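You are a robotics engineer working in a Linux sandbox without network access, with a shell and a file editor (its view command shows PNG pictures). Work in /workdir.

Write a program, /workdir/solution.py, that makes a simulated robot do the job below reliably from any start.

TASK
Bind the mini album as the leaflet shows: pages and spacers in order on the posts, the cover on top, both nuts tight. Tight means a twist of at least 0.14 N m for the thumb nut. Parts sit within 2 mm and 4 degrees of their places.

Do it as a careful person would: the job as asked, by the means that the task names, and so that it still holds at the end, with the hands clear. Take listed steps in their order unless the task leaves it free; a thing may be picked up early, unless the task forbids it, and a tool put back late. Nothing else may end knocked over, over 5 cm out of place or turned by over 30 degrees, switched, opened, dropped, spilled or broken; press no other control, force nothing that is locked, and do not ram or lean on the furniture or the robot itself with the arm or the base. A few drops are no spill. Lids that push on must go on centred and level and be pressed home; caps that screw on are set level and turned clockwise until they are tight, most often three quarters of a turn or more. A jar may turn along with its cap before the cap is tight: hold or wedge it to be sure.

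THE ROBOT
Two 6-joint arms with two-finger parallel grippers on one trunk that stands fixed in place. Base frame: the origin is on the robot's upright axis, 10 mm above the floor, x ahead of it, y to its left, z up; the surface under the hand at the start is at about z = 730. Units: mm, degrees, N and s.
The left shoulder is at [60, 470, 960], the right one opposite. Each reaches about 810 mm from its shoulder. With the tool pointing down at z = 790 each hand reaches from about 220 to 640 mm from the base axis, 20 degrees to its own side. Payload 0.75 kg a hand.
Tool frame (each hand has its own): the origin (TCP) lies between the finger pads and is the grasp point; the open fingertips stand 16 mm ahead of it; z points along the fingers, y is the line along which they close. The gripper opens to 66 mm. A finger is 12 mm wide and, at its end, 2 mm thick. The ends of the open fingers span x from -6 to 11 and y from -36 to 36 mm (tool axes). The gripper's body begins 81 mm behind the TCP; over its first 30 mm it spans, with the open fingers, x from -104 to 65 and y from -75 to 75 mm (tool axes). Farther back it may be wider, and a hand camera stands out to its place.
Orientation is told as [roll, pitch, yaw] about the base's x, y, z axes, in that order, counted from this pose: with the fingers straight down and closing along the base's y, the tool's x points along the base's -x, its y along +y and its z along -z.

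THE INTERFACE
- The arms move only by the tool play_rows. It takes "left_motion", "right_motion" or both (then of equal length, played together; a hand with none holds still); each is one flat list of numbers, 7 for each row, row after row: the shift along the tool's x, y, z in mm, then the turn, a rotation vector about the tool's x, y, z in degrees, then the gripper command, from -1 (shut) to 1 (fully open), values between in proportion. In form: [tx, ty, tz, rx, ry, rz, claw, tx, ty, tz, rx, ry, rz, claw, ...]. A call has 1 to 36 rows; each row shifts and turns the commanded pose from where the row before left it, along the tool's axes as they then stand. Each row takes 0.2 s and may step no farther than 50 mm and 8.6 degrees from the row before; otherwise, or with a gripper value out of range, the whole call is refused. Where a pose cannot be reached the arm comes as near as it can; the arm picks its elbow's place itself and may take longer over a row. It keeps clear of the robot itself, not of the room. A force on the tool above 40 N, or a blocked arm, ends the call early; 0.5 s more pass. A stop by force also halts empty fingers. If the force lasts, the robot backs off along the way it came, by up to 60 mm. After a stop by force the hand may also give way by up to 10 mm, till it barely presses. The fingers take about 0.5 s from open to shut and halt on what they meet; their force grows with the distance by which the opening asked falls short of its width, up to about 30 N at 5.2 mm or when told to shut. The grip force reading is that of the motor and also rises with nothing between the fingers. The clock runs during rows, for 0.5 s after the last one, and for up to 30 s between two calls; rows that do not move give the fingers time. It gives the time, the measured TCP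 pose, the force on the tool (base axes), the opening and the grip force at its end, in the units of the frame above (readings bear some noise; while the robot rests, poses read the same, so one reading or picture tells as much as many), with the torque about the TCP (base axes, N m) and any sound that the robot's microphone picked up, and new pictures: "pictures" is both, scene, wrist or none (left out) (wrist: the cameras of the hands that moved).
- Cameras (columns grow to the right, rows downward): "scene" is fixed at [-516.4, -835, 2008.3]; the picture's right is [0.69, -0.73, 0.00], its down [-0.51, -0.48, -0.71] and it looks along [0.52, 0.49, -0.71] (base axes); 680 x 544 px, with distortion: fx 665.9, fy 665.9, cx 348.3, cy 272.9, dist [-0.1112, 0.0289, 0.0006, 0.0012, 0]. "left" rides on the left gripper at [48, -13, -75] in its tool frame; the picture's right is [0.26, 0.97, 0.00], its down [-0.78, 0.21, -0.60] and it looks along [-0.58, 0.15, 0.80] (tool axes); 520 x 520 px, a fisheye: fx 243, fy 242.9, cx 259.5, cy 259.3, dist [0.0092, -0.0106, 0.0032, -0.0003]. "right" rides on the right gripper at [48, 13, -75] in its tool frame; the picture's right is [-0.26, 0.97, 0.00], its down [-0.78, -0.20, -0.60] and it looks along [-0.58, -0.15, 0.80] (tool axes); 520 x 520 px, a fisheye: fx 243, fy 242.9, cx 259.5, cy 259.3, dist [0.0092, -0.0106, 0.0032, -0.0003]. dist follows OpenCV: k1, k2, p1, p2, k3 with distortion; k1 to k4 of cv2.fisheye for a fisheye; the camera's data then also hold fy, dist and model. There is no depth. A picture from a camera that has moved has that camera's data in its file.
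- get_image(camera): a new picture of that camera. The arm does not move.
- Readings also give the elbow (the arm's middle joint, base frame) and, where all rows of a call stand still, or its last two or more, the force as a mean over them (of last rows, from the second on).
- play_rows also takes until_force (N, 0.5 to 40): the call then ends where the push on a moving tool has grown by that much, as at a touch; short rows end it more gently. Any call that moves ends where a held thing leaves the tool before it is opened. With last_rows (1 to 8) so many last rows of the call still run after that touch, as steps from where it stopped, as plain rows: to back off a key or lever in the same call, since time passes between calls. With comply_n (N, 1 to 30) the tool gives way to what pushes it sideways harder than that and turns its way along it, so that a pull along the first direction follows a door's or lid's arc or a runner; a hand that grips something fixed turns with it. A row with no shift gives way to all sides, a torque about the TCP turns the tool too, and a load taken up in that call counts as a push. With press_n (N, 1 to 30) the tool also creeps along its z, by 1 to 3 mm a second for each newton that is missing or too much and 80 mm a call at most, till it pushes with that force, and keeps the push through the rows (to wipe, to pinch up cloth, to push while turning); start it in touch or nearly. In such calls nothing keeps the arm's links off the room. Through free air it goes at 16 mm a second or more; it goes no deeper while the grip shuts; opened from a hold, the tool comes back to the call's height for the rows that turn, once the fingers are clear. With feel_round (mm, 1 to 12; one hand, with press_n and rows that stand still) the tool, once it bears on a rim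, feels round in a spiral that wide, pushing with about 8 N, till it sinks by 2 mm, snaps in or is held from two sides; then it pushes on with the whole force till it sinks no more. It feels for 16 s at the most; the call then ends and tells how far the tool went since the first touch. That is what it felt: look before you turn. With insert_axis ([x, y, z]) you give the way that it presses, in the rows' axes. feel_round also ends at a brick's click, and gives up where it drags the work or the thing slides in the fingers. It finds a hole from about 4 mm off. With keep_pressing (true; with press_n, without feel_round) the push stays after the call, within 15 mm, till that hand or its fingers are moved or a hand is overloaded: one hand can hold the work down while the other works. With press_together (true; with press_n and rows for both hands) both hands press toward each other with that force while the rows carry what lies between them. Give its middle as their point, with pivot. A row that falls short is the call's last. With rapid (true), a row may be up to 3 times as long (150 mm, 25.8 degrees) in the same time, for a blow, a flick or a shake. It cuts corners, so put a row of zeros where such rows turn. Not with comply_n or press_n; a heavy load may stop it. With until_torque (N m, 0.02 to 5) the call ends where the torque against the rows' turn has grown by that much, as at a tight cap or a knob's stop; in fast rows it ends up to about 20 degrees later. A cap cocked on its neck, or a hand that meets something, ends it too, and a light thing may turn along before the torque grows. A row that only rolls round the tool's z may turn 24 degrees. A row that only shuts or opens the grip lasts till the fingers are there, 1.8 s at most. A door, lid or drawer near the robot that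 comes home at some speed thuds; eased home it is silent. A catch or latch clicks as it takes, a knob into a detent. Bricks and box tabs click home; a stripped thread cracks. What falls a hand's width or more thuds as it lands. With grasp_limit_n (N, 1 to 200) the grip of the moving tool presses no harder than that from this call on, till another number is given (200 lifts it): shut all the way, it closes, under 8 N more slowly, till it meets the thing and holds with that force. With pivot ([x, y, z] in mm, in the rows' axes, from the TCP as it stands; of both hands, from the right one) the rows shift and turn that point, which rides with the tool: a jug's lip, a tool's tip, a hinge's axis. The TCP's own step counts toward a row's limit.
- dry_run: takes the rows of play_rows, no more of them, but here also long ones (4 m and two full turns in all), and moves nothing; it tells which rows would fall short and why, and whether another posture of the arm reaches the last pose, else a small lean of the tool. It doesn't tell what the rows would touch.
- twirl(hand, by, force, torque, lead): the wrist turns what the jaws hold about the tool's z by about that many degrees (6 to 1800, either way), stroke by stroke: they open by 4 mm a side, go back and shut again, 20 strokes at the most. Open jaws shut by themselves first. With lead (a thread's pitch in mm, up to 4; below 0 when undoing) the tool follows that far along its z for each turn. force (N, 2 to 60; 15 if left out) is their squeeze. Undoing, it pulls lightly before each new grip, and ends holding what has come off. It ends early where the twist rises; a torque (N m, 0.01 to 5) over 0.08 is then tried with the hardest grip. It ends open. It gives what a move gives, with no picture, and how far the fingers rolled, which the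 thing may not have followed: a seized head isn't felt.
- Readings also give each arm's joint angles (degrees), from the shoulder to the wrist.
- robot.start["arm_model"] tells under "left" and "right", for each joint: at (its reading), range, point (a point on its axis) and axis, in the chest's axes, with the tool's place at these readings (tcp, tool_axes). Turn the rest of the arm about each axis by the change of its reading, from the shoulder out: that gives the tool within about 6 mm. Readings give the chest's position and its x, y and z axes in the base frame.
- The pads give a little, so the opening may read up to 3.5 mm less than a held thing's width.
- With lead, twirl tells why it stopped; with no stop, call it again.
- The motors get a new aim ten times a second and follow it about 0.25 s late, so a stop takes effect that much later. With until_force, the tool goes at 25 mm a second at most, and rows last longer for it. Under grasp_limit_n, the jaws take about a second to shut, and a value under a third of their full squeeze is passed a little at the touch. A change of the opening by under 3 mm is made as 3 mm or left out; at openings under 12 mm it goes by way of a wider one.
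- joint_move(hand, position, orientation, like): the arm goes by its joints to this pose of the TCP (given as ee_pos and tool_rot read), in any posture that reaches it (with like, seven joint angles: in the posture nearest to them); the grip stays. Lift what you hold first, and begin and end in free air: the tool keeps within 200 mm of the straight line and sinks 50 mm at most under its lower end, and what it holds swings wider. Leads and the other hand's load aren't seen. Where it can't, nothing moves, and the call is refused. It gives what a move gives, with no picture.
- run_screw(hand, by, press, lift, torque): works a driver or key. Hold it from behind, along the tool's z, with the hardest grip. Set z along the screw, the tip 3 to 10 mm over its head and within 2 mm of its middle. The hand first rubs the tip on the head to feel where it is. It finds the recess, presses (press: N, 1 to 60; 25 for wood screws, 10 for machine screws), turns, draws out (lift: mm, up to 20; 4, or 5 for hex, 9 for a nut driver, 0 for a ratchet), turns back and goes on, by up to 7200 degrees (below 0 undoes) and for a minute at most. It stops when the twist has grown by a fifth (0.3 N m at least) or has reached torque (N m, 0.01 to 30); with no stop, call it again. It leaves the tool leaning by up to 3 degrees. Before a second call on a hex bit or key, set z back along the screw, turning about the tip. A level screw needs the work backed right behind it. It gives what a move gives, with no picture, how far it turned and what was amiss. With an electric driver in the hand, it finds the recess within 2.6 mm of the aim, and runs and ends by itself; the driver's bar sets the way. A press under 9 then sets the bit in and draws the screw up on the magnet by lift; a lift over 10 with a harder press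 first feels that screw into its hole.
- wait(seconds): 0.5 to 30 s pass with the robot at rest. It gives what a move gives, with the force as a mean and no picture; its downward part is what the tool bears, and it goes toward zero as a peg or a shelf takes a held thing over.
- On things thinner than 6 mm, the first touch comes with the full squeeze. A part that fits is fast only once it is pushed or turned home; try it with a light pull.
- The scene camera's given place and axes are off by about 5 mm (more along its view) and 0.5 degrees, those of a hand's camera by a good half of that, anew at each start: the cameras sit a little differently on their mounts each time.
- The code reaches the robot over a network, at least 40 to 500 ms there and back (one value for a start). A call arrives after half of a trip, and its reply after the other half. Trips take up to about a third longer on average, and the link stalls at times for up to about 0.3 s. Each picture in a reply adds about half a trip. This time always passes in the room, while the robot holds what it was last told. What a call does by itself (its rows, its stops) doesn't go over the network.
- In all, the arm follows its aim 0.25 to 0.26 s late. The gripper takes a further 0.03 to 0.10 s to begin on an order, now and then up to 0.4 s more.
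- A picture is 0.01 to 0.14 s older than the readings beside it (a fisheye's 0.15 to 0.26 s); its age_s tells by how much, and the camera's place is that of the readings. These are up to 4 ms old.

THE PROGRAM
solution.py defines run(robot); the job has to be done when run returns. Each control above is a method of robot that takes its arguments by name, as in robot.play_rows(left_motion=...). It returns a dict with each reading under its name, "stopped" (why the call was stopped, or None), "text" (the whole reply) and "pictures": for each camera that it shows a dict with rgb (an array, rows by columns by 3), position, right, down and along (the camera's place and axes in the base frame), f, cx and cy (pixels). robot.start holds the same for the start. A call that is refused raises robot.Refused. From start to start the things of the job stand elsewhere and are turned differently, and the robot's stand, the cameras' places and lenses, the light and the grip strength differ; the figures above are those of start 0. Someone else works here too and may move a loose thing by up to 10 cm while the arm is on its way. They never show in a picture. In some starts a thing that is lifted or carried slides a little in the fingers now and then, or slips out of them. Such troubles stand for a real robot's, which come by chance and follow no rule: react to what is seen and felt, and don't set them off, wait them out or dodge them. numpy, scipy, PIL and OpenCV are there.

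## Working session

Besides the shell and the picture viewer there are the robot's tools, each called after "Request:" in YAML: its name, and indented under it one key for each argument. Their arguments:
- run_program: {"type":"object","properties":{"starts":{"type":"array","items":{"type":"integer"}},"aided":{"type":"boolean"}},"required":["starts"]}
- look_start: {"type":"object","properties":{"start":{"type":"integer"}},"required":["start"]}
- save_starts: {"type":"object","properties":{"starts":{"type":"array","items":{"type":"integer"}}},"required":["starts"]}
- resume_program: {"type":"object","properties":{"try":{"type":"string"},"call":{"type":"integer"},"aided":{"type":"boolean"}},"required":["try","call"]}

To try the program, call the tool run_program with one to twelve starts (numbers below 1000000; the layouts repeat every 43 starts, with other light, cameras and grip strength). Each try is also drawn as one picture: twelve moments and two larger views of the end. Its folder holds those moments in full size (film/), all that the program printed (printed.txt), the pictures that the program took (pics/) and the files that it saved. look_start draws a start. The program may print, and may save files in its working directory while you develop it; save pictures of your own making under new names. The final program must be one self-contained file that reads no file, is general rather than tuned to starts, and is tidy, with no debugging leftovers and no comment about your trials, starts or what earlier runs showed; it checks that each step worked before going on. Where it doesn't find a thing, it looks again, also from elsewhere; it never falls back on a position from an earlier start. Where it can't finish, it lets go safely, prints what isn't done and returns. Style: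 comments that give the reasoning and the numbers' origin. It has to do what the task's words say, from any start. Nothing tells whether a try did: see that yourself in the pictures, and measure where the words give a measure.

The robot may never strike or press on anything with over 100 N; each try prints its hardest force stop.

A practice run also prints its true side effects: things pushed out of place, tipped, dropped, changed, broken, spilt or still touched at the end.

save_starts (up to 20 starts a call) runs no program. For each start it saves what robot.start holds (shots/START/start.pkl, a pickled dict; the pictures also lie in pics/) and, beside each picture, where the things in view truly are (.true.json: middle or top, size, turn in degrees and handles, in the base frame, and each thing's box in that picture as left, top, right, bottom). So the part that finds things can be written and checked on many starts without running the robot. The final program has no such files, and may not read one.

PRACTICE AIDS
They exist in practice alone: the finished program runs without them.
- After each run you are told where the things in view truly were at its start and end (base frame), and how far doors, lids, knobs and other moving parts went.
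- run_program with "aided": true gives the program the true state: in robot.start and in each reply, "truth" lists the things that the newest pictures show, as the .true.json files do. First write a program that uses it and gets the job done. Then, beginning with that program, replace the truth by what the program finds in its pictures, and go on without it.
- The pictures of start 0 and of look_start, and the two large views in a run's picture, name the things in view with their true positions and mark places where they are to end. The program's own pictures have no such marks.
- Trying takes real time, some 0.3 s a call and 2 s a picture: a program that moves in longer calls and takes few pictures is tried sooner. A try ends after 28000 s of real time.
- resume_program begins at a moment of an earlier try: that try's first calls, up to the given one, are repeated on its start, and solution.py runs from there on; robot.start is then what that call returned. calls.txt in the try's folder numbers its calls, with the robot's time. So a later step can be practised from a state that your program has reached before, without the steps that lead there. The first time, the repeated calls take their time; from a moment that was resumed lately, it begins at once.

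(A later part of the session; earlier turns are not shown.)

```bash
cd /workdir && cat src/e_arm.py src/f_bench.py
```

```text
# ---------------------------------------------------------------- the arms

class Trouble(Exception):
    """A step did not work."""


# The tip frame lies between the fingertips, 16 mm ahead of the TCP.  Its z runs back up the
# fingers, the fingers close along its y, and the camera is on its -x side.
TIP = pose(0, 0, 16) @ rot_y(180)
MOUNT = {"left": from_six([48, -13, -75, -31.09, -23.88, 72.46]),
         "right": from_six([48, 13, -75, -25.82, -33.42, 100.78])}
# Links, from the arm model and the readings: shoulder to elbow, elbow to wrist, wrist to TCP.
UPPER_ARM, FOREARM, HAND = (59.55, 0.0, 300.0), 300.0, 199.75
LOWEST = np.array([-170, -100, 14, -170, 12, -168.0])      # joint ranges less a margin, and short of
HIGHEST = np.array([170, 66.5, 165, 170, 122, 168.0])      # a straight elbow or wrist
BACKLASH = 0.07                                            # degrees either way, motor to link
CLEAR_HEIGHT = 55.0                                        # fingertips over the mat; nuts on the album reach 35
SWING_HEIGHT = 105.0                                       # a long part that is turned must clear the deck
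PARKED = {"left": (350, 390, 960, -45), "right": (350, -390, 960, 45)}     # x, y, z, yaw (base frame)


def lift_for(tip):
    """How far a hand has to rise to travel.  Leaning by over 25 degrees, its camera hangs low."""
    return max(0, CLEAR_HEIGHT + 80 * max(0, tip[2, 0] - 0.42) - tip[2, 3])


class Arm:
    """One arm, steered in the mat frame.

    The readings come from the motors and are some degrees off, so every picture in which the mat
    is found refines a model of these errors (a Kalman filter); what the model leaves unexplained
    in the newest picture is kept as `anchor` for the moves that follow it.
    """

    def __init__(self, robot, hand):
        self.robot, self.hand, self.side = robot, hand, 1 if hand == "left" else -1
        self.shoulder = np.array([60.0, 470.0 * self.side, 960.0])
        self.camera = inv(MOUNT[hand]) @ TIP
        self.mat, self.anchor = np.eye(4), np.eye(4)
        # Errors: the mat's pose (6), joint zeros (6), sag (3), backlash (1), camera mount (6).
        self.errors = np.zeros(22)
        self.doubt = np.diag(np.square([40, 40, 25, 0.05, 0.05, 6, 1, 0.6, 1, 2.5, 2, 3,
                                        0.3, 0.8, 0.3, 0.5, 0.5, 0.5, 0.5, 0.2, 0.2, 0.2]))
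        self.claw, self.q, self.slack = 1.0, None, np.zeros(6)
        self.read(robot.start)
        self.asked, self.gain = self.q.copy(), 0.7          # the joint angles that the motors aim for
        self.trail = np.zeros((2, 6))
        self.held, self.in_hand, self.held_gap, self.parked = None, None, None, False

    # ---- kinematics

    def links(self, q):
        """Base-frame poses of the six joints (each turning about its own axis) and of the tip."""
        s, m, out = -self.side, pose(*self.shoulder), []
        for step in (rot_z(s * q[0]), rot_y(q[1]), pose(*UPPER_ARM, turn=(0, q[2], 0)),
                     pose(0, 0, FOREARM, (0, 0, s * q[3])), rot_y(q[4]), rot_z(s * q[5]),
                     pose(0, 0, HAND) @ TIP):
            m = m @ step
            out.append(m)
        return out

    def chain(self, q):
        return self.links(q)[-1]

    def jacobian(self, q):
        """The tip's shift (mm) and turn (degrees) in its own axes for a degree of each joint."""
        *joints, tip = self.links(q)
        axes = np.array([m[:3, 1] if k in (1, 2, 4) else -self.side * m[:3, 2] for k, m in enumerate(joints)])
        levers = tip[:3, 3] - np.array([m[:3, 3] for m in joints])
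        return np.vstack([(np.radians(np.cross(axes, levers)) @ tip[:3, :3]).T, (axes @ tip[:3, :3]).T])

    def unchain(self, tip):
        """Joint angles for a base-frame pose of the tip, elbow up (straight where it's too far)."""
        tool, s, upper = tip @ inv(TIP), -self.side, norm(UPPER_ARM)
        w = tool[:3, 3] - HAND * tool[:3, 2] - self.shoulder
        bend = np.arccos(np.clip((w @ w - upper ** 2 - FOREARM ** 2) / (2 * upper * FOREARM), -1, 1))
        lean = np.arctan2(norm(w[:2]), w[2]) - np.arctan2(FOREARM * np.sin(bend), upper + FOREARM * np.cos(bend))
        crank = np.arctan2(UPPER_ARM[0], UPPER_ARM[2])
        swing, lean, bend = np.degrees([np.arctan2(w[1], w[0]), lean - crank, bend + crank])
        r = rot_y(-lean - bend) @ rot_z(-swing) @ tool
        wrist = np.degrees([s * np.arctan2(r[1, 2], r[0, 2]), np.arccos(np.clip(r[2, 2], -1, 1)),
                            s * np.arctan2(r[2, 1], -r[2, 0])])
        return np.r_[s * swing, lean, bend, wrist]

    @staticmethod
    def loads(q):
        """Gravity's moments on shoulder, elbow and wrist, each about 1 with the arm stretched out."""
        a, b, c = np.sin(np.radians([q[1] + 11, q[1] + q[2], q[1] + q[2] + q[4]]))
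        return a + 0.6 * b + 0.15 * c, b + 0.25 * c, c

    def bending(self, q, slack):
        """The matrix that takes errors[6:16] to the links' angles less the motors'."""
        return np.c_[np.eye(6), np.eye(6)[:, [1, 2, 4]] * self.loads(q), slack]

    def modelled(self, q, slack):
        true = q + slack + self.bending(q, slack) @ self.errors[6:16]
        return inv(self.mat @ from_six(self.errors[:6])) @ self.chain(true) @ from_six(self.errors[16:])

    @property
    def tip(self):
        """Where the tip frame is now."""
        return self.modelled(self.q, self.slack) @ self.anchor

    def joints_for(self, tip):
        base = self.mat @ from_six(self.errors[:6]) @ tip @ inv(from_six(self.errors[16:]) @ self.anchor)
        true = self.unchain(base)
        return true - self.bending(true, np.zeros(6)) @ self.errors[6:16]

    def room(self, tip):
        """Degrees left to the nearest joint limit at a pose; below zero it is out of reach."""
        q = self.joints_for(tip)
        return min((q - LOWEST).min(), (HIGHEST - q).min())

    def from_base(self, m):
        return inv(self.mat @ from_six(self.errors[:6])) @ m

    def bearing(self, point):
        """The direction from the shoulder to a point."""
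        x, y = point[:2] - self.from_base(pose(*self.shoulder))[:2, 3]
        return np.degrees(np.arctan2(y, x))

    def stretch(self, points):
        """The distance from the shoulder to points, seen from above."""
        return norm(points[..., :2] - self.from_base(pose(*self.shoulder))[:2, 3], axis=-1)

    # ---- readings and pictures

    def read(self, reply):
        """Take in a reply.  The joint angles come in steps of 0.1, so the TCP's pose refines them."""
        self.reply, h = reply, self.hand
        q = np.delete(np.array(reply[h + "_joint angles"], float), 2)
        roll, pitch, yaw = reply[h + "_tool_rot"]
        tip = pose(*reply[h + "_ee_pos"]) @ rot_z(yaw) @ rot_y(pitch) @ rot_x(roll) @ pose(0, 0, -16)
        weight = 1 / np.repeat([0.15, 0.05], 3)
        rows = self.jacobian(q) * weight[:, None]
        q += np.linalg.solve(rows.T @ rows + np.eye(6) / 0.03 ** 2,
                             rows.T @ (to_six(inv(self.chain(q)) @ tip) * weight))
        if self.q is not None:
            turned_by = np.where(abs(q - self.q) > 0.05, q - self.q, 0)
            self.slack = np.clip(self.slack - turned_by, -BACKLASH, BACKLASH)
        self.q, self.gap = q, reply[h + "_finger_gap"]

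    def picture(self):
        if self.hand not in self.reply["pictures"]:
            self.reply = dict(self.reply, pictures=self.robot.get_image(camera=self.hand)["pictures"])
        view = View(self.reply["pictures"][self.hand], self.gap, self.camera)
        self.reply = dict(self.reply, pictures={})
        return view

    def learn(self, tip):
        """Refine the model from a pose of the tip that a picture gave."""
        prior = self.errors.copy()
        for _ in range(3):
            guess = self.modelled(self.q, self.slack)
            r, p = guess[:3, :3], guess[:3, 3]
            by_mat = -np.block([[r.T, np.radians(r.T @ np.cross(np.eye(3), p).T)], [0 * r, r.T]])
            slope = np.c_[by_mat, self.jacobian(self.q) @ self.bending(self.q, self.slack), np.eye(6)]
            noise = np.diag(np.repeat([0.5, 0.12], 3) ** 2)
            gain = self.doubt @ slope.T @ inv(slope @ self.doubt @ slope.T + noise)
            self.errors = prior + gain @ (to_six(inv(guess) @ tip) + slope @ (self.errors - prior))
        self.doubt -= gain @ slope @ self.doubt
        self.anchor = inv(self.modelled(self.q, self.slack)) @ tip

    def look(self, hidden=()):
        """A picture with the mat found in it.  `hidden`: corners of the things that cover the mat."""
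        view = self.picture()
        guess, pivot = self.camera @ inv(self.tip), self.tip[:3, 3]
        whole = view.clear.copy()
        for corners in hidden:
            view.hide(apply(guess, corners))
        fit = Fit(view, guess, MAT_SHAPE, (2, 2, 2, 0.5, 0.5, 0.5), pivot)
        for spread in ((3, 3, 3, 1, 1, 1), (12, 12, 8, 3, 3, 3)):
            if fit.least < 0.65:
                seen = rough_fit(view, guess, MAT_SHAPE, spread, pivot, reach=4 * spread[0] + 4)
                fit = max(fit, Fit(view, seen, MAT_SHAPE, spread, pivot), key=lambda f: f.count)
        view.clear, view.fit = whole, fit
        view.placed = fit.least > 0.45 and fit.count > 50
        if view.placed:
            self.learn(inv(fit.seen) @ self.camera)
        view.mat = self.camera @ inv(self.tip)
        return view

    # ---- moving

    def friction(self, q):
        """Per joint: how far it sags from its aim, and how far it trails it in either direction."""
        load = self.loads(q)[0]
        return (np.array([0, 0.95 * load - 0.55, 0, 0, 0, 0]),
                np.array([0.15, 0.55 + 0.47 * abs(load), 0.4, 0.2, 0.25, 0.15]))

    def send(self, aims, still=0, picture=False, **options):
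        """Play rows that take the motors' aim through these joint angles, then `still` rows of rest."""
        rows, at = [], self.chain(self.asked) @ inv(TIP)
        for aim in aims:
            goal = self.chain(aim) @ inv(TIP)
            whole = to_six(inv(at) @ goal)
            parts = int(max(norm(whole[:3]) / 48, norm(whole[3:]) / 8.4)) + 1
            for left in range(parts, 0, -1):
                step = to_six(inv(at) @ goal) / left
                step = np.r_[step[:3].round(1), step[3:].round(2)]      # as the robot takes them
                at = at @ from_six(step)
                rows.append([*step, self.claw])
            self.asked = np.array(aim)
        self.play(rows + self.rest(still), picture, **options)

    def rest(self, count):
        return [[0.0] * 6 + [self.claw]] * count

    def play(self, rows, picture=False, **options):
        """Play rows.  A picture is a little older than its readings, so a row of rest goes before it."""
        rows, self.parked = rows + self.rest(picture), False
        for k in range(0, len(rows), 36):
            if picture and k + 36 >= len(rows):
                options["pictures"] = "wrist"
            options[self.hand + "_motion"] = np.ravel(rows[k:k + 36]).tolist()
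            self.read(self.robot.play_rows(**options))
            if self.reply["stopped"] or any("out of reach" in key for key in self.reply):
                self.forget_aim()
                why = self.reply["stopped"] or "out of reach"
                if "torque grew" not in why:
                    raise Trouble(f"the {self.hand} arm was stopped ({why})")

    def forget_aim(self):
        """After the robot has moved by itself its aim is unsure; the next moves will show it."""
        self.asked, self.gain = self.q - self.friction(self.q)[0], 0.7

    def follow(self, path, free=True, **options):
        """Move the joints along a path, each aimed ahead by as much as its friction holds it back."""
        aims, aim, last, way = [], self.asked.copy(), self.q.copy(), np.zeros(6)
        for q in path:
            sag, band = self.friction(q)
            go = (abs(q - last) > 0.05) | ((q - last) * way > 0)
            way[go], last[go] = np.sign(q - last)[go], q[go]
            aim[go] = (q - sag + band * way + np.where(way > 0, *self.trail))[go]
            aims.append(aim.copy())
        self.send(aims, **options)
        if free:                       # what is left over shows how the aim and the friction truly stand
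            over = np.clip(self.q - last, -2, 2) * abs(way)
            self.asked += self.gain * over
            self.trail -= 0.2 * np.clip(over, -0.6, 0.6) * [way > 0, way < 0]
            self.gain *= 0.5

    def move(self, *tips, step=35.0, **options):
        """Go through these poses of the tip on straight lines, `step` mm in each row at the most."""
        path, q, at = [], self.q, self.tip
        for tip in tips:
            if self.room(tip) < -3:
                raise Trouble("a pose is out of reach")
            goal = self.joints_for(tip)
            goal += BACKLASH * np.sign(goal - q - self.slack)
            a, b = self.chain(q), self.chain(goal)
            rows = int(max(norm(tip[:3, 3] - at[:3, 3]) / step, abs(goal - q).max() / 9,
                           norm(to_six(inv(a) @ b)[3:]) / 7.5)) + 1
            for share in np.arange(1, rows) / rows:
                between = self.chain(q + share * (goal - q))
                between[:3, 3] = a[:3, 3] + share * (b[:3, 3] - a[:3, 3])
                path.append(np.clip(self.unchain(between), LOWEST - 2, HIGHEST + 3))
            path.append(goal)
            q, at = goal, tip
        before = path[-2] if len(path) > 1 else self.q      # ease in, or the arm overshoots
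        path[-1:] = [q + share * (before - q) for share in (0.35, 0.1, 0)]
        self.follow(path, **options)

    def settle(self, goal, near, tries=4, points=((0, 0, 0),), above=1.5):
        """Nudge the hand till its `points` lie within `near` mm of their places, seen from above.

        The joints stick and slip by about a millimetre, so this goes by trial.  The wrist takes
        most of a nudge toward or from the shoulder, as it slips the least.  Returns the nudges made.
        """
        for count in range(tries + 1):
            miss = apply(goal, points) - apply(self.tip, points)
            if count == tries or (norm(miss[:, :2], axis=1).max() < near and miss[:, 2].mean() > -above):
                return count
            shift, turn = miss.mean(0), to_six(goal @ inv(self.tip))[3:]
            shift[:2] = 0.7 * shift[:2] + 0.3 * np.clip(shift[:2] / near, -1, 1)
            shift[2] = min(0, 0.7 * shift[2])
            out = rot_z(self.bearing(goal[:3, 3]))[:3, 0]
            turn = turn * [0.3, 0.3, 1] + np.cross(out, UP) * 0.6 * np.degrees(shift @ out / (HAND + 16))
            step = np.linalg.solve(self.jacobian(self.q), (np.array([shift, turn]) @ self.tip[:3, :3]).ravel())
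            self.send([self.asked + step / 2, self.asked + step])

    def sink(self, depth, **options):
        """Lower the aim straight down from where it is, which keeps a nudged hand on its line."""
        down = self.chain(self.q)[:3, :3] @ self.tip[2, :3] * -depth
< truncated lines 287-288 >
...[self.unchain(pose(*down * share) @ self.chain(self.asked)) for share in steps], **options)

    def dither(self, size, **options):
        """Circle the wrist a few times, by up to `size` degrees (3.8 mm a degree, less its friction)."""
        k = np.arange(1, 15)
        swing = size * np.minimum(0.4 + 0.055 * k, (14 - k) / 2) * np.exp(0.4j * np.pi * k)
        unturn = -np.cos(np.radians(self.q[4]))                 # the forearm's roll also turns the hand
        self.send([self.asked + [0, 0, 0, s.imag, s.real, unturn * s.imag] for s in swing], **options)

    def roll(self, angle, wait=0, **options):
        """Turn the hand clockwise about its axis, after `wait` rows for the fingers."""
        count = int(abs(angle) / 23.9) + 1
        step = round(angle / count, 2)
        self.asked[5] -= self.side * step * count
        self.play(self.rest(wait) + [[0.0] * 5 + [step, self.claw]] * count, **options)

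    @property
    def rolled(self):
        """How far clockwise the hand stands from the middle of its range."""
        return -self.side * self.q[5]

    @property
    def twist(self):
        """The torque with which the upright hand turns clockwise."""
        return self.reply[self.hand + "_ft_torque"][2]

    def grip(self, gap, still=3, **options):
        """Open or shut the fingers to a gap in mm (with no rows of rest: during the next move)."""
        self.claw = float(np.clip(gap / 33 - 1, -1, 1))
        self.send([], still, **options)

    def travel(self, *tips, **options):
        """Go to the first pose over the things on the mat, then through the others."""
        ends = self.tip, tips[0]
        swings = isinstance(self.held, Part) and abs(wrap(yaw_of(ends[1]) - yaw_of(ends[0]))) > 40
        lifts = [SWING_HEIGHT - m[2, 3] if swings else lift_for(m) for m in ends]
        self.move(*[raised(m, lift) for m, lift in zip(ends, lifts) if lift > 1], *tips, **options)

    def park(self):
        x, y, z, yaw = PARKED[self.hand]
        if not self.parked:
            self.travel(self.from_base(pose(x, y, z) @ rot_z(yaw)), step=48)
        self.parked = True


# ---------------------------------------------------------------- what lies where

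CELL = 2.0
GRID = np.stack(np.meshgrid(np.arange(-520, 520, CELL), np.arange(-400, 420, CELL)), -1)
# The robot's deck begins behind this base x and is this high (with a margin).  The leaflet stands
# beyond this y of the mat and leans back.
DECK_X, DECK_TOP, LEAFLET_Y = 182.0, 836.0, 222.0
# Places (x toward the arm's own side, y, z) from which a hand camera overlooks the mat.
OUTLOOKS = ((200, -20, 170), (110, -90, 130), (180, 70, 140), (340, -50, 140), (40, -40, 170), (330, 80, 140))


def cells(points):
    ij = np.rint((points[..., :2] - GRID[0, 0]) / CELL).astype(np.int32)
    return np.clip(ij, 0, np.array(GRID.shape[1::-1]) - 1)


def height_at(relief, points):
    ij = cells(np.asarray(points))
    return relief[ij[..., 1], ij[..., 0]]


def widened(image, margin):
    """A map in which all that is high or marked is wider by a margin (or by one in x and one in y)."""
    size = 2 * np.ceil(np.broadcast_to(margin, 2) / CELL).astype(int) + 1
    return cv2.dilate(image, np.ones(size[::-1], np.uint8))


def footprints(bodies, margin):
    marks = np.zeros(GRID.shape[:2], np.uint8)
    for body in bodies:
        cv2.fillConvexPoly(marks, cv2.convexHull(cells(body)), 1)
    return widened(marks, margin) > 0


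@lru_cache
def hand_points(gap):
    """Points on the outside of the fingers and of the gripper's body, in the tip frame."""
    finger = [[x, gap / 2 + y, z] for z in (0, 6, 12, 20, 30, 43, 60)
              for x in (-8 - 0.2 * z, -3, 2 + 0.36 * z) for y in (0, 1 + 0.25 * z, 2 + 0.5 * z)]
    body = [[x, y, z] for x, z in ((-65, 100), (-25, 97), (25, 97), (104, 127), (104, 200), (-65, 200))
            for y in ((0, 40, 75) if abs(x) < 30 else (0, 30))]
    half = np.array(finger + body)
    return np.vstack([half, half * [1, -1, 1]])


def headroom(relief, tip, gap):
    """How far the hand could sink from a pose before it meets anything."""
    points = apply(tip, hand_points(gap))
    return (points[:, 2] - height_at(relief, points)).min()


class Bench:
    """The two arms, and all that is known of the things on the mat."""

    def __init__(self, robot):
        self.arms = [Arm(robot, hand) for hand in ("left", "right")]
        self.parts, self.nuts = kit_parts(), []
        self.back = self.parts[0]
        self.seats = {self.back: np.eye(4)}       # what is bound so far, and its pose on the back cover

    def use(self, arm):
        for other in self.arms:
            if other is not arm:
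                other.park()

    def calibrate(self, arm):
        """Find how the camera sits on the hand and where the mat lies; return that view."""
        self.use(arm)
        mount = None
        for x, y, z in ((380, 150, 960), (330, 220, 1000), (430, 120, 930), (400, 260, 1020)):
            arm.move(pose(x, y * arm.side, z) @ rot_z(-90 * arm.side), picture=True)
            view = arm.picture()
            if mount is None:
                mount = fit_fingers(view, arm.camera)
                if mount is None:
                    continue
                arm.camera = view.hand = arm.camera @ from_six(mount)
            fit = find_mat(view, arm.camera @ inv(arm.tip))
            if fit.least > 0.55 and fit.count > 120:
                mat = arm.tip @ inv(arm.camera) @ fit.seen
                arm.mat, view.mat = levelled(mat, mat[2, 3]), fit.seen
                arm.learn(inv(fit.seen) @ arm.camera)
                note('mat', arm.hand, fit.share, fit.least, fit.count, to_six(mat))
                return view
        raise Trouble("the mat was not found")

    def look(self, arm):
        """A view from where the hand is.  What it holds is measured anew, then masked."""
        held = arm.held
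        if held:
            if arm.gap < arm.held_gap - 5:
                raise Trouble(f"the {held.name} slipped out of the fingers")
            held.pose = arm.tip @ arm.in_hand
        view = arm.look(corners(self.parts + self.nuts))
        if held:
            arm.in_hand = held_nut(view, arm.in_hand) if held in self.nuts else held_part(view, held, arm.in_hand)
            held.pose = arm.tip @ arm.in_hand
            for body in held.bodies:
                view.hide(apply(view.mat @ held.pose, body * 1.03))
        return view

    def outlooks(self, near):
        """Views of the mat from one place after another, those beside the point `near` first."""
        places = [(arm, pose(-x * arm.side, y, z)) for x, y, z in OUTLOOKS for arm in self.arms]
        for arm, place in sorted(places, key=lambda p: norm(p[1][:2, 3] + [30 * p[0].side, 0] - near[:2])):
            tips = [place @ rot_z(arm.bearing(place[:3, 3]) - 15 * arm.side) @ rot_y(-lean) for lean in (10, 30)]
            yield from self.view_from(arm, tips)

    def view_from(self, arm, tips):
        """A list with the view from the first of these poses that the hand can take, or an empty one."""
        relief = self.relief()
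        for tip in tips:
            if arm.room(tip) > 0 and arm.room(raised(tip, lift_for(tip))) > 0 and headroom(relief, tip, 66) > 15:
                self.use(arm)
                arm.grip(66, 0)
                arm.travel(tip, picture=True)
                view = self.look(arm)
                return [view] if view.placed else []
        return []

    def close_views(self, point, distance, turns):
        """Views of a point from several sides, by the nearer arm."""
        arm = min(self.arms, key=lambda a: a.stretch(point))
        for turn in turns:
            yield from self.view_from(arm, [pose(*point) @ rot_z(arm.bearing(point) + share * turn * arm.side)
                                            @ rot_y(-lean) @ pose(0, 0, distance + lean / 2)
                                            for share in (1, 0.5) for lean in (0, 15, 30, 42)])

    # ---- loose things

    def locate(self, view, thing):
        """Whether a thing is seen about where it was; its pose is then refined."""
        if thing in self.nuts:
            found, score = shift_nut(view, view.mat, thing.pose, (1, 1, 0))
            if score > 0.45:
                thing.pose = found
            return score > 0.45
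        for spread in ((4, 4, 0, 0, 0, 3), (5, 5, 3, 4, 2, 4), (4, 4, 8, 12, 4, 3)):
            fit = fit_part(view, thing, view.mat @ thing.pose, spread)
            note('  locate', thing.name, fit.share, fit.least, fit.count, to_six(inv(view.mat @ thing.pose) @ fit.seen))
            if fit.share > 0.6 and fit.least > 0.5 and fit.count > 25:
                thing.pose = inv(view.mat) @ fit.seen
                return True
        return False

    def find(self, view, part):
        """Whether a loose part is seen anywhere in a view."""
        if self.locate(view, part):
            return True
        fit = find_part(view, part, [other for other in self.parts if other is not part], (0, PAD_TOP))
        note('  find', part.name, fit.share, fit.least, fit.count, to_six(inv(view.mat) @ fit.seen))
        if fit.share > 0.7 and fit.least > 0.55 and fit.count > 35:
            part.pose = inv(view.mat) @ fit.seen
            return True
        return False

    def search(self, part, views=()):
        """Look for a part in the views at hand, then from over its last place, then from elsewhere."""
        point = part.pose[:3, 3]
        for view in chain(views, self.close_views(point, 100, [-20]), self.outlooks(point)):
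            if self.find(view, part):
                return
        raise Trouble(f"the {part.name} was not found")

    def search_nuts(self, views=(), near=(0, 100)):
        """Find the loose nuts anew.  Glare can hide one in a view, so the views' scores add up."""
        self.nuts, scores = [nut for nut in self.nuts if nut in self.seats], {}
        ground, things, sure = self.relief(self.parts + self.nuts), corners(self.parts + self.nuts), []
        for view in chain(views, self.outlooks(np.array(near))):
            for middle, score in nut_spots(view, ground, things, self.risers):
                nut = next((nut for nut in scores if norm((nut.middle - middle)[:2]) < 16), None) or Nut(middle)
                if score > scores.get(nut, 0):
                    nut.set(middle, UP)
                scores[nut] = scores.get(nut, 0) + score - 0.2
            sure = [nut for nut in sorted(scores, key=scores.get, reverse=True) if scores[nut] > 0.45]
            if len(self.nuts + sure) >= 2:
                break
        self.nuts += sure
        note('  nuts', [(nut.middle, round(scores.get(nut, 0), 2)) for nut in self.nuts])

    def examine(self, nut):
        """Find how a loose nut lies: it may be tilted, on its side or upside down."""
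        views = list(self.close_views(nut.middle, 50, (45, -60, -10)))
        middle, axis, score = fit_nut(views, nut.middle) if len(views) > 1 else (None, None, 0)
        note('  examine', len(views), middle, axis, score)
        if score < 0.55:
            raise Trouble("a nut is not where it was")
        if abs(axis[2]) > 0.97:                         # the fit is good to some 8 degrees
            axis = UP * np.sign(axis[2])
            around = height_at(self.relief([nut]), middle + box((-3, -3, 0), (3, 3, 0))) + NUT_TOP / 2
            middle[2] = around[abs(around - middle[2]).argmin()]
        nut.set(middle, axis)

    # ---- the album

    @property
    def layers(self):
        """The back cover and what is on its posts."""
        return [part for part in self.parts if part in self.seats]

    def set_album(self, back):
        back = levelled(back, self.back.pose[2, 3])
        for thing, seat in self.seats.items():
            thing.pose = back @ seat

    def locate_album(self, view, anywhere=False):
        """Whether the album is seen.  Its top layer has play, so the posts have the last word."""
        top = self.layers[-1]
        seat = self.seats[top]
        fit = fit_part(view, top, view.mat @ top.pose, (4, 4, 0, 0, 0, 3))
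        if anywhere and fit.share < 0.7:
            loose = [part for part in self.parts if part not in self.seats]
            fit = find_part(view, top, loose, [top.pose[2, 3]])
        if fit.share < (0.7 if anywhere else 0.5) or fit.least < 0.35 or fit.count < 20:
            note('  album not seen', fit.share, fit.least, fit.count)
            return False
        seen = fit.seen @ inv(seat)
        if not any(nut in self.seats for nut in self.nuts):
            seen = Fit(view, seen, post_outlines(inv(seen)[:3, 3], seat[2, 3] + THICK),
                       (0.3, 0.3, 0.01, 0.01, 0.01, 0.25), np.array([0, HOLE_Y, 0]), (2.5, 2, 1.5)).seen
        note('  album', fit.share, fit.least, to_six(inv(view.mat @ self.back.pose) @ seen))
        self.set_album(inv(view.mat) @ seen)
        return True

    def search_album(self):
        """Look for the album and return the view that shows it."""
        point = self.layers[-1].pose[:3, 3]
        for view in chain(self.close_views(point, 70, (-30, 10)), self.outlooks(point)):
            if self.locate_album(view, anywhere=True):
                return view
        raise Trouble("the album was not found")

    # ---- free room

    @property
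    def risers(self):
        """Boxes round the blocks on which the kit's layers lie."""
        return [apply(part.slot, box((*-part.half * [0.8, 1], 0), (*part.half * [0.8, 1], 0)))
                for part in self.parts[1:]]

    def relief(self, without=()):
        """A map of the heights of all that stands on and round the mat."""
        relief = np.full(GRID.shape[:2], -MAT_THICK, np.float32)
        bodies = [box((*-MAT_HALF, 0), (*MAT_HALF, 0)),
                  box((*PAD_MIDDLE - PAD_HALF, 0), (*PAD_MIDDLE + PAD_HALF, PAD_TOP))]
        bodies += self.risers + corners(thing for thing in self.parts + self.nuts if thing not in without)
        for body in sorted(bodies, key=lambda b: b[:, 2].max()):
            cv2.fillConvexPoly(relief, cv2.convexHull(cells(body)), float(body[:, 2].max()))
        beyond = GRID[..., 1] - LEAFLET_Y
        relief[beyond > 0] = 40 + 2.5 * beyond[beyond > 0]
        base = np.mean([inv(arm.from_base(np.eye(4))) for arm in self.arms], 0)
        relief[GRID @ base[0, :2] + base[0, 3] < DECK_X] = DECK_TOP - base[2, 3]
        return relief

    def free_places(self, half, margin, without):
        """Level places for a thing of this half size, with a margin for the fingers."""
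        relief, ground = self.relief(without), self.relief(self.parts + self.nuts)
        ground[footprints(self.risers, 2)] = -1
        free = (widened(relief, np.add(half, margin)) < ground + 1) & (ground >= 0)
        free &= -widened(-ground, np.add(half, 8)) > ground - 1
        free &= widened(relief, 80) < 60                         # the hand's body needs room beside the deck
        return np.dstack([GRID, ground])[::2, ::2][free[::2, ::2]]
```

```bash
cd /workdir && cat src/g_job.py
```

```text
# ---------------------------------------------------------------- taking and putting down

PAD_X = -2.7                       # the pads' middle lies this far to the camera's side of the hand's axis
NUT_WIDTH = 19.5
EASY_STRETCH = 545.0               # from the shoulder; the upright hand reaches 595


class Grasp:
    """A way to hold a thing.

    tip: the tip's pose in the thing's frame; width: what the fingers close on; near: how well the
    hand has to be placed; give: how much higher it may stay where the floor is in the way;
    way_in: from how far behind and above it comes.
    """

    def __init__(self, tip, width, cost, near=1.5, give=0.0, way_in=(0, 12)):
        self.tip, self.width, self.cost, self.near, self.give, self.way_in = tip, width, cost, near, give, way_in
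        self.gap = min(width + 16, 66)

    def at(self, place, ground):
        """The tip's pose with the thing at a place."""
        tip = place @ self.tip
        return raised(tip, np.clip(-headroom(ground, tip, self.gap), 0, self.give))

    def before(self, tip):
        back, up = self.way_in
        return pose(*-back * unit(tip[:2, 0]), up) @ tip


def edge_grasps(part):
    """Grasps across a part's middle, where a push on both posts is balanced."""
    tab = 7.0 * (part.tab == 0)
    return [Grasp(pose(0, -tab / 2, -2.5) @ rot_z(flip) @ rot_y(-lean) @ pose(-PAD_X), part.width + tab,
                  lean, near=1.5 - tab / 14, give=3.5 + lean / 10)
            for flip in (0, 180) for lean in (0, 8, 16, 24, 30)]


def tab_grasps(part):
    """Grasps on the ends of a page's tab.  The hand can lean back, so it reaches much farther."""
    if part.tab is None:
        return []
    return [Grasp(pose(part.tab, -25.5, 1) @ rot_z(90) @ rot_y(-lean) @ pose(-2), 40.0, lean, near=1.2,
                  give=2.0, way_in=(10, 8))
            for lean in (30, 36, 42, 48)]


def nut_grasps():
    """Grasps on a nut's head from all round it."""
    return [Grasp(pose(z=8.5) @ rot_z(turn) @ rot_y(-lean) @ pose(-PAD_X, 0, -4.5), NUT_WIDTH,
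                  abs(lean) / 2, way_in=(0, 18))
            for turn in range(0, 360, 15) for lean in range(-150, 151, 10)]


def turning_grasps():
    """Grasps with a nut on the hand's axis, or as near to it as the pads safely hold it."""
    return [Grasp(rot_z(turn) @ pose(1, 0, 3), NUT_WIDTH, 0, near=1.0, way_in=(0, 17)) for turn in range(0, 360, 20)]


class Handler(Bench):
    """Picking things up and putting them down."""

    def effort(self, arm, tip, gap, relief):
        """The cost of a pose of the hand: infinite if out of reach or in collision."""
        if tilt_of(tip) > 56 or headroom(relief, tip, gap) < -0.5:
            return np.inf
        room = min(arm.room(tip), arm.room(raised(tip, lift_for(tip))) + 2)
        if room < 0:
            return np.inf
        cramped = max(0, -headroom(relief, tip, gap + 8))
        return max(0, 15 - room) + abs(arm.joints_for(tip)[5]) / 20 + 2 * min(cramped, 10) + 60 * abs(tip[2, 1])

    def plan(self, thing, grasps, goals, arms=None):
        """The best (arm, grasp, goal) to take a thing somewhere, or None.

        goals(arm, grasp) gives pairs of a cost and a pose of the thing, the cheapest first.
        """
        relief, ground = self.relief([thing]), self.relief(self.parts + self.nuts)
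        picks = [(grasp.cost + self.effort(arm, grasp.at(thing.pose, relief), grasp.gap, relief), arm, grasp)
                 for grasp in grasps for arm in arms or self.arms]
        least, best = np.inf, None
        for cost, arm, grasp in sorted(picks, key=lambda pick: pick[0]):
            for extra, goal in goals(arm, grasp) if cost < least else ():
                if cost + extra >= least:
                    break
                total = cost + extra + self.effort(arm, grasp.at(goal, ground), grasp.gap, relief)
                if total < least:
                    least, best = total, (arm, grasp, goal)
        note('  plan', thing.name, least, best and (best[0].hand, to_six(thing.pose @ best[1].tip), to_six(best[2])))
        return best

    def pick(self, arm, thing, grasp):
        """Take a thing, looking at it twice on the way in case it has been moved."""
        self.use(arm)
        arm.grip(grasp.gap, 0)
        arm.travel(raised(grasp.before(thing.pose @ grasp.tip), 35), picture=True)
        for last in (False, True):
            if not self.locate(self.look(arm), thing):
                raise Trouble(f"the {thing.name} is not where it was")
            relief = self.relief([thing])
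            tip = grasp.at(thing.pose, relief)
            if not last:
                arm.move(grasp.before(tip), step=15, picture=True)
        arm.settle(grasp.before(tip), grasp.near, above=4)
        if grasp.give and headroom(relief, tip, grasp.gap) < 0.5:      # it lies flat: the fingertips have to touch
            arm.move(raised(tip, -1.5), step=5, free=False)
        else:
            arm.move(tip, step=5)
        arm.settle(tip, grasp.near + 0.7, 2)
        note('  at', to_six(inv(tip) @ arm.tip))
        self.close(arm, thing, grasp.width, picture=True)
        arm.held, arm.held_gap, arm.in_hand = thing, arm.gap, inv(arm.tip) @ thing.pose
        self.look(arm)
        arm.move(raised(arm.tip, 25), step=12)

    def close(self, arm, thing, width, **options):
        arm.grip(0, 4, **options)
        if not width - 4 < arm.gap < width + 2:              # the pads give by up to 3.5 mm
            raise Trouble(f"the fingers did not close on the {thing.name} ({arm.gap} mm)")

    def release(self, arm, by=12):
        """Open the fingers and lift the hand clear."""
        if arm.held:
            arm.held.pose, arm.held = arm.tip @ arm.in_hand, None
        arm.grip(arm.gap + by)
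        arm.move(raised(arm.tip, 15), raised(arm.tip, max(30, lift_for(arm.tip))), step=15, picture=True)

    def put(self, arm, place):
        """Lay the held thing down."""
        thing = arm.held
        arm.travel(raised(place, 25) @ inv(arm.in_hand), picture=True)
        self.look(arm)
        tip = place @ inv(arm.in_hand)
        tip = raised(tip, np.clip(-headroom(self.relief([thing]), tip, arm.gap), 0, 8))
        arm.move(tip, step=8, free=False)
        arm.settle(tip, 5, 2)
        self.release(arm)
        if thing in self.parts:
            thing.pose = levelled(thing.pose, place[2, 3])
            self.search(thing, [self.look(arm)])

    def handy_places(self, half, margin, thing, arm):
        """Some free places with their costs, those that an arm reaches best first."""
        places = self.free_places(half, margin, [thing])
        costs = np.maximum(arm.stretch(places) - EASY_STRETCH, 0) * 2 + abs(arm.stretch(places) - 450) / 10
        costs += np.maximum(abs(places[:, :2]) + half + 30 - MAT_HALF, 0).sum(1) / 2        # away from the rim
        chosen = []
        while len(chosen) < 30 and np.isfinite(costs).any():
            k = costs.argmin()
            chosen.append((costs[k], pose(*places[k])))
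            costs[norm(places - places[k], axis=1) < 25] = np.inf
        return chosen

    def relay(self, part):
        """Bring a part that no hand can take straight to the album nearer, and turn it its way."""
        places = {arm: self.handy_places(part.half + [0, 5], (4, 8), part, arm) for arm in self.arms}
        plan = self.plan(part, edge_grasps(part) + tab_grasps(part), lambda arm, _: places[arm])
        if not plan:
            raise Trouble(f"the {part.name} is out of reach")
        arm, grasp, place = plan
        self.pick(arm, part, grasp)
        self.put(arm, place)

    def shift(self, nut, places):
        """Move a nut to one of some places, and stand it as near to upright as the hand can lean."""
        def goals(arm, grasp):
            lean = np.degrees(np.arctan2(grasp.tip[2, 0], grasp.tip[2, 2]))
            can = np.clip(lean, -40, 45)
            amiss = abs(lean - can)                         # let go within 20 degrees, it rights itself
            for cost, place in places:
                for turn in (0, -35, 35, -70, 70):
                    tip = rot_z(arm.bearing(place[:3, 3]) + turn) @ rot_y(-can)
                    goal = tip @ inv(grasp.tip)
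                    goal[:3, 3] = place[:3, 3] + UP * nut_height(amiss) - goal[:3, 2] * NUT_TOP / 2
                    yield cost + 3 * amiss + 100 * (amiss > 20), goal

        plan = self.plan(nut, nut_grasps(), goals)
        if not plan:
            raise Trouble("a nut is out of reach")
        arm, grasp, place = plan
        self.pick(arm, nut, grasp)
        self.put(arm, place)
```

```bash
cd /workdir && cat src/h_bind.py src/z_dev.py
```

```text
# ---------------------------------------------------------------- binding

# A nut drops 4.7 mm onto its post, then takes six turns of 0.75 mm down to the cover.
STACK_TOP, NUT_ENTRY, PITCH = 21.5, 4.7, 0.75
# The twist reading holds up to 0.04 N m of the wrist's own friction, and 0.14 N m are asked for.
TWIST = 0.22


class Binder(Handler):
    """The steps of the job."""

    def survey(self):
        views = [self.calibrate(arm) for arm in self.arms]
        for part in self.parts[::-1]:
            self.search(part, views if part.pose[0, 3] < 0 else views[::-1])
        self.search_nuts(views)

    def lay_back_cover(self):
        """Bring the back cover to where both hands can work upright over it, moving nuts out of the way."""
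        back, margin = self.back, (20, 24)

        def cost(places):
            stretch = np.max([arm.stretch(places) for arm in self.arms], 0)
            return np.maximum(stretch, 0.8 * EASY_STRETCH + 0.2 * stretch) + np.maximum(-118 - places[..., 1], 0)

        def best(without):
            places = self.free_places(back.half, margin, without)
            return places[cost(places).argmin()] if len(places) else np.array([0, 1e3, 0])

        for _ in range(6):
            site, ideal = best([back]), best([back] + self.nuts)
            note('site', site, cost(site), ideal, cost(ideal), cost(back.pose[:3, 3]), to_six(back.pose))
            if norm(back.pose[:3, 3] - site) < 12 and tilt_of(back.pose) < 1.5 and abs(yaw_of(back.pose)) < 8:
                back.pose = levelled(back.pose, site[2])
                return
            if cost(site) > max(cost(ideal) + 5, EASY_STRETCH + 10):
                nut = min(self.nuts, key=lambda n: (abs(n.middle - ideal)[:2] - back.half).max())
                arm = min(self.arms, key=lambda a: a.stretch(nut.middle))
                self.examine(nut)
                self.shift(nut, [(extra, place) for extra, place in self.handy_places((NUT_R, NUT_R), 16, nut, arm)
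                                 if (abs(place[:2, 3] - ideal[:2]) > back.half + margin + 25).any()])
                continue
            plan = self.plan(back, edge_grasps(back), lambda *_: [(0, pose(*site))])
            if not plan:
                raise Trouble("the back cover is out of reach")
            arm, grasp, place = plan
            self.pick(arm, back, grasp)
            self.put(arm, place)
        raise Trouble("the back cover does not lie well")

    def work_down(self, arm, depth):
        """Sink the hand by `depth`, dithering wherever it sticks.  Returns whether it got there.

        The arm gives 0.5 N for each mm that it is held back.  At some 8 N a page is levered out of
        the fingers, so the aim never runs more than 7 mm ahead.
        """
        aim = arm.tip[2, 3]
        goal, sizes = aim - depth, [0.7, 0.9, 1.2, 1.5]
        while arm.tip[2, 3] > goal:
            lower = max(arm.tip[2, 3] - 7, min(goal - 1.5, aim - 2))
            if lower < aim - 1.5:
                arm.sink(aim - lower)
                aim = lower
            elif sizes:
                arm.dither(sizes.pop(0))
            else:
                return False
            note('   down', len(sizes), aim - goal, arm.tip[2, 3] - goal)
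        return True

    def thread(self, arm, seat, holes, aside, entry):
        """Get the held thing's holes onto the posts, by more than `entry` mm.

        A layer hides the posts when over them, so they are measured from `aside`.  The holes catch
        from 1 mm off, which is about the arm's scatter; dithering under a light push does the rest.
        """
        def tip(height):
            return self.back.pose @ levelled(seat, POST_TOP + height) @ inv(arm.in_hand)

        def heights():
            return apply(inv(self.back.pose) @ arm.tip @ arm.in_hand, holes)[:, 2] - POST_TOP

        for _ in range(5):
            arm.travel(pose(*self.back.pose[:3, :3] @ aside) @ tip(24), picture=True)
            if not self.locate_album(self.look(arm)):
                raise Trouble("the album is not where it was")
            arm.move(tip(22), tip(13), step=20, picture=True)
            self.look(arm)
            arm.move(tip(3), step=5)
            arm.settle(tip(2), 1.5, 2, apply(arm.in_hand, holes), above=4)
            note('  hover', to_six(inv(tip(0) @ arm.in_hand) @ arm.tip @ arm.in_hand))
            self.work_down(arm, heights().mean() + 3.7)
            self.look(arm)
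            note(' peck', heights(), to_six(inv(tip(0) @ arm.in_hand) @ arm.held.pose))
            if heights().max() < -entry:
                self.set_album(pose(*(arm.held.pose - self.back.pose @ seat)[:3, 3]) @ self.back.pose)
                return
            arm.move(raised(arm.tip, 10 - heights().min()), step=6)
        raise Trouble(f"the {arm.held.name} did not go onto its place")

    def seat_for(self, part):
        return pose(0, HOLE_Y - part.hole_y, THICK * self.parts.index(part))

    def on_posts(self, part):
        holes = apply(inv(self.back.pose) @ part.pose, part.holes)
        return norm((holes - self.back.holes)[:, :2], axis=1).max() < 8 and holes[:, 2].max() < POST_TOP - 1

    def add_layer(self, part):
        """Put a layer on the posts and see that it lies flat on the one before."""
        seat = self.seat_for(part)
        if not self.on_posts(part):
            self.bring_layer(part, seat)
        for _ in range(3):
            miss = to_six(inv(self.back.pose @ seat) @ part.pose)
            note('LAYER', part.name, miss)
            if not self.on_posts(part) or miss[2] < -2:
                break
            self.set_album(part.pose @ inv(seat))
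            if miss[2] < 1.7 and abs(miss[3]) * part.width < 150 and abs(miss[4]) < 1.2:
                self.seats[part] = seat
                self.set_album(self.back.pose)
                return
            self.press_layer(part, seat)
        raise Trouble(f"the {part.name} does not sit on the posts")

    def bring_layer(self, part, seat):
        for _ in range(3):
            ways = (0,) if part.hole_y else (0, 180)            # a spacer fits both ways round
            goals = [(0, self.back.pose @ levelled(seat, POST_TOP + 8) @ rot_z(way)) for way in ways]
            plan = self.plan(part, edge_grasps(part), lambda *_: goals)
            if plan:
                break
            self.relay(part)
        else:
            raise Trouble(f"the {part.name} is out of reach")
        arm, grasp, goal = plan
        self.pick(arm, part, grasp)
        if goal is not goals[0][1]:
            arm.in_hand = arm.in_hand @ rot_z(180)
        self.thread(arm, seat, part.holes, (-30 * arm.side, 20 + part.width, 0), 2.0)
        lowest = np.vstack([apply(part.pose, part.bodies[0]), apply(arm.tip, hand_points(arm.gap))])[:, 2].min()
        self.work_down(arm, lowest - (self.back.pose @ seat)[2, 3] - 1.5)
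        self.set_album(arm.tip @ arm.in_hand @ inv(seat))
        note('  low', to_six(inv(self.back.pose @ seat) @ arm.tip @ arm.in_hand))
        self.release(arm, 7 if part.width < 20 else 10)         # beside a spacer, a photo is in the way
        self.measure_layer(arm, part, seat)

    def measure_layer(self, arm, part, seat):
        """Find how a layer lies that has just been let go."""
        part.pose, view = self.back.pose @ seat, self.look(arm)
        fit = Fit(view, view.mat @ part.pose, part.shape, (3, 3, 3, 3, 3, 3))
        if fit.share > 0.75:
            part.pose = inv(view.mat) @ fit.seen
        else:
            self.search(part, [view])

    def press_layer(self, part, seat):
        """Push a layer that hangs on the posts down, with the shut fingertips between its holes."""
        spot = apply(part.pose, (0, part.hole_y, THICK))
        arm = min(self.arms, key=lambda a: a.stretch(spot))
        tip = pose(*spot) @ rot_z(yaw_of(self.back.pose) + 90 - 90 * arm.side) @ pose(-PAD_X)
        self.use(arm)
        arm.grip(0, 0)
        arm.travel(raised(tip, 25), picture=True)
        self.look(arm)
        arm.move(raised(tip, 3), step=6)
        self.work_down(arm, arm.tip[2, 3] - (self.back.pose @ seat)[2, 3] - THICK - 0.8)
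        arm.move(raised(arm.tip, 20), step=10)
        self.release(arm, 60)
        self.measure_layer(arm, part, seat)

    # ---- the nuts

    def nut_on(self, arm):
        """The nut on the post at this arm's end, if there is one."""
        return next((nut for nut in self.nuts if nut in self.seats and self.seats[nut][0, 3] * arm.side < 0), None)

    def fetch_nut(self, arm):
        """Get a nut upright into this hand; leave the other hand the one that is nearer to it."""
        other = self.arms[arm.side > 0]
        if all(nut in self.seats for nut in self.nuts):
            self.search_nuts()
        loose = [nut for nut in self.nuts if nut not in self.seats]
        if not loose:
            raise Trouble("a nut was not found")
        nut = min(loose, key=lambda n: arm.stretch(n.middle) - other.stretch(n.middle))
        for _ in range(7):
            self.examine(nut)
            plan = tilt_of(nut.pose) < 1 and self.plan(nut, turning_grasps(), lambda *_: [(0, nut.pose)], [arm])
            if plan:
                self.pick(arm, nut, plan[1])
                return nut
            self.shift(nut, self.handy_places((NUT_R, NUT_R), 16, nut, arm))
        raise Trouble("a nut could not be stood upright within reach")

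    def add_nut(self, arm):
        """Put a nut on the post at this arm's end and screw it tight while the other hand holds the album."""
        other, nut = self.arms[arm.side > 0], self.nut_on(arm)
        if nut and nut.tight:
            return
        if not nut:
            nut = self.fetch_nut(arm)
            seat = (pose(-HOLE_X * arm.side, HOLE_Y, POST_TOP - NUT_ENTRY)
                    @ rot_z(90 - 90 * arm.side + yaw_of(arm.in_hand)))
            self.thread(arm, seat, [(0, 0, 0)], (0, 0, 0), 3.3)
            self.seats[nut], arm.held = seat, None
            arm.sink(-4)                                       # takes the push off
        else:
            self.use(arm)
            arm.grip(NUT_WIDTH + 16, 0)
            arm.travel(pose(*nut.middle + UP * 30) @ rot_z(arm.bearing(nut.middle)))
        self.steady(other, nut)
        self.screw(arm, nut)
        self.release(arm)
        other.move(raised(other.tip, 35), step=12)
        other.park()

    def steady(self, arm, nut):
        """Press on the album's end with about 4 N, leaning out of the circle that the other hand sweeps."""
        spot, relief = self.back.pose @ pose(-68 * arm.side, -9, STACK_TOP), self.relief()

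        def cost(tip):
            clearance = norm((apply(tip, hand_points(0)) - nut.middle)[hand_points(0)[:, 2] > 90, :2], axis=1).min()
            return self.effort(arm, raised(tip, 2), 0, relief) + 3 * max(0, 135 - clearance) + tilt_of(tip) / 2

        tip = min((spot @ rot_z(90 - (90 - turn) * arm.side) @ rot_y(-lean) @ pose(7.8)
                   for turn in range(-45, 31, 5) for lean in (42, 45, 48, 51)), key=cost)
        note('steady', cost(tip), to_six(tip))
        arm.grip(0, 0)
        arm.travel(pose(*-60 * unit(tip[:2, 0]), 70) @ tip, raised(tip, 25), picture=True)
        self.look(arm)
        arm.move(raised(tip, 3), step=8)
        arm.sink(arm.tip[2, 3] - tip[2, 3] + 8)
        note('  pressed', to_six(inv(tip) @ arm.tip), arm.reply[arm.hand + '_ft_force'])
        if arm.tip[2, 3] < tip[2, 3] - 5:
            raise Trouble("the album was not under the hand that should hold it")

    def regrasp(self, arm, nut, rolled, offset):
        """Open, turn the hand back to `rolled`, centre it on the nut by a picture, and shut."""
        arm.grip(NUT_WIDTH + 15, 0)
        arm.roll(rolled - arm.rolled, wait=2, picture=True)
        for _ in range(3):
            self.set_album(self.back.pose)
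            before = nut.middle
            if not self.locate(self.look(arm), nut):
                raise Trouble("the nut is not on its post")
            self.set_album(pose(*nut.middle - before) @ self.back.pose)
            tip = pose(*nut.pose[:3, 3]) @ rot_z(yaw_of(arm.tip)) @ pose(offset, 0, 2.5)
            high = arm.tip[2, 3] - tip[2, 3]
            if high > 20:
                arm.move(raised(tip, 16), step=8, picture=True)
                continue
            if high < -3 or arm.tip[2, 3] < self.back.pose[2, 3] + STACK_TOP + 0.3:
                arm.move(raised(tip, 6), tip, step=4)
            elif high > 4:
                arm.move(tip, step=4)
            note('  regrasp', to_six(inv(tip) @ arm.tip))
            arm.settle(tip, 1.3, 3)
            note('         ', to_six(inv(tip) @ arm.tip))
            if apart(arm.tip, tip) < 2:
                break
        self.close(arm, nut, NUT_WIDTH)

    def screw(self, arm, nut):
        """Run a nut down in strokes of 290 degrees till the twist rises, then tighten it."""
        for _ in range(14):
            if arm.claw > -1:
                self.regrasp(arm, nut, -145, 1.0)
            start = arm.rolled
            arm.roll(145 - start, until_torque=0.1)
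            seat = self.seats[nut]
            seat[2, 3] = max(STACK_TOP, seat[2, 3] - PITCH * (arm.rolled - start) / 360)
            note(' stroke', arm.rolled - start, seat[2, 3], arm.twist, arm.gap)
            if (arm.reply["stopped"] or arm.twist > 0.12) and self.tighten(arm, nut):
                seat[2, 3], nut.tight = STACK_TOP, True
                return
            arm.grip(NUT_WIDTH + 15, 0)
        raise Trouble("a nut does not get tight")

    def tighten(self, arm, nut):
        """Turn a seated nut on in small steps, held in the middle of the pads.  Returns whether it is tight."""
        self.regrasp(arm, nut, -60, -PAD_X)
        twists = [0, 0]
        for step in range(24):
            arm.roll(5)
            twists.append(arm.twist)
            note('   twist', arm.rolled, arm.twist, arm.gap)
            recent = np.median(twists[-3:])
            if recent >= TWIST:
                return True
            if arm.gap < NUT_WIDTH - 2.2 or (step > 7 and recent < 0.08):     # slipping, or not seated yet
                break
        return False


# ======== DEV OVERLAY
import pickle, sys, time, traceback
np.set_printoptions(suppress=True, precision=2, linewidth=220)
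VIEWS, CALLS, NOTES = [], [], []
def note(*a):
    NOTES.append(f"[c{len(CALLS)} v{len(VIEWS)-1}] " + " ".join(f"{x:.2f}" if isinstance(x, (float, np.floating)) else str(x) for x in a))
class Spy:
    def __init__(s, r): s._r = r; s.start = r.start; s.Refused = r.Refused; s.last = r.start
    def __getattr__(s, n):
        f = getattr(s._r, n)
        def g(**k):
            r = f(**k); s.last = r
            CALLS.append((n, k, {a: b for a, b in r.items() if a != 'pictures'}))
            odd = [x for x in r if not x.startswith(('left_', 'right_', 'chest', 'left joints', 'right joints')) and x not in ('time', 'stopped', 'text', 'pictures', 'truth', 'taken')]
            if r.get('stopped') or odd: note('   !!', n, r.get('stopped'), {x: r[x] for x in odd})
            return r
        return g
_picture = Arm.picture
def picture(self):
    v = _picture(self); f = sys._getframe(1); st = []
    while f and f.f_code.co_name != 'run': st.append(f.f_code.co_name); f = f.f_back
    v.info = dict(hand=self.hand, call=len(CALLS), stack=st[::-1], q=self.q.copy(), guess=self.tip, truth=getattr(self.robot, 'last', {}).get('truth'))
    v.fits = []
    if len(VIEWS) > 12: VIEWS[-12] = slim(VIEWS[-12])
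    VIEWS.append(v); return v
Arm.picture = picture
_fit = Fit.__init__
def fit_init(self, view, seen, shape, *a, **k):
    _fit(self, view, seen, shape, *a, **k)
    if hasattr(view, 'fits') and hasattr(self, 'trace'): view.fits.append(dict(px=self.trace.pixels.astype(np.float32), found=self.found, share=self.share, seen=self.seen, mat=shape is MAT_SHAPE))
Fit.__init__ = fit_init
def slim(v):
    if isinstance(v, dict): return v
    return dict(v.info, lens=v.lens, gap=v.gap, cam=v.hand, mat=v.mat, fits=v.fits, placed=getattr(v, 'placed', None))
SNAPS = {}
def snap(s):
    things = s.parts + s.nuts
    SNAPS[len(CALLS)] = pickle.dumps(dict(
        arms=[{k: (things.index(v) if k == 'held' and v is not None else v) for k, v in a.__dict__.items() if k not in ('robot', 'reply')} for a in s.arms],
        things=[{k: v for k, v in t.__dict__.items() if k not in ('shape', 'bodies', 'views')} for t in things],
        seats={things.index(t): v for t, v in s.seats.items()}))
def restore(s, blob):
    d = pickle.loads(blob); s.nuts = [Nut(np.zeros(3)) for _ in d['things'][7:]]; things = s.parts + s.nuts
    for t, x in zip(things, d['things']): t.__dict__.update(x)
    for a, x in zip(s.arms, d['arms']): a.__dict__.update(x); a.held = None if a.held is None else things[a.held]
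    s.seats = {things[k]: v for k, v in d['seats'].items()}
    return s
def snapped(name):
    f = getattr(Binder, name, None)
    def g(s, *a, **k):
        snap(s); note('#', name); r = f(s, *a, **k); snap(s); return r
    if f: setattr(Binder, name, g)
for _n in ('lay_back_cover', 'add_layer', 'add_nut', 'screw', 'tighten', 'thread'): snapped(_n)
_run = run
def run(robot):
    t = time.process_time()
    try: _run(Spy(robot))
    except BaseException: note(traceback.format_exc()); print(traceback.format_exc()[-600:])
    finally:
        note('cpu', time.process_time() - t)
        open('notes.txt', 'w').write('\n'.join(NOTES) + '\n')
        pickle.dump(dict(views=[slim(v) for v in VIEWS], calls=CALLS, snaps=SNAPS), open('log.pkl', 'wb'))
```

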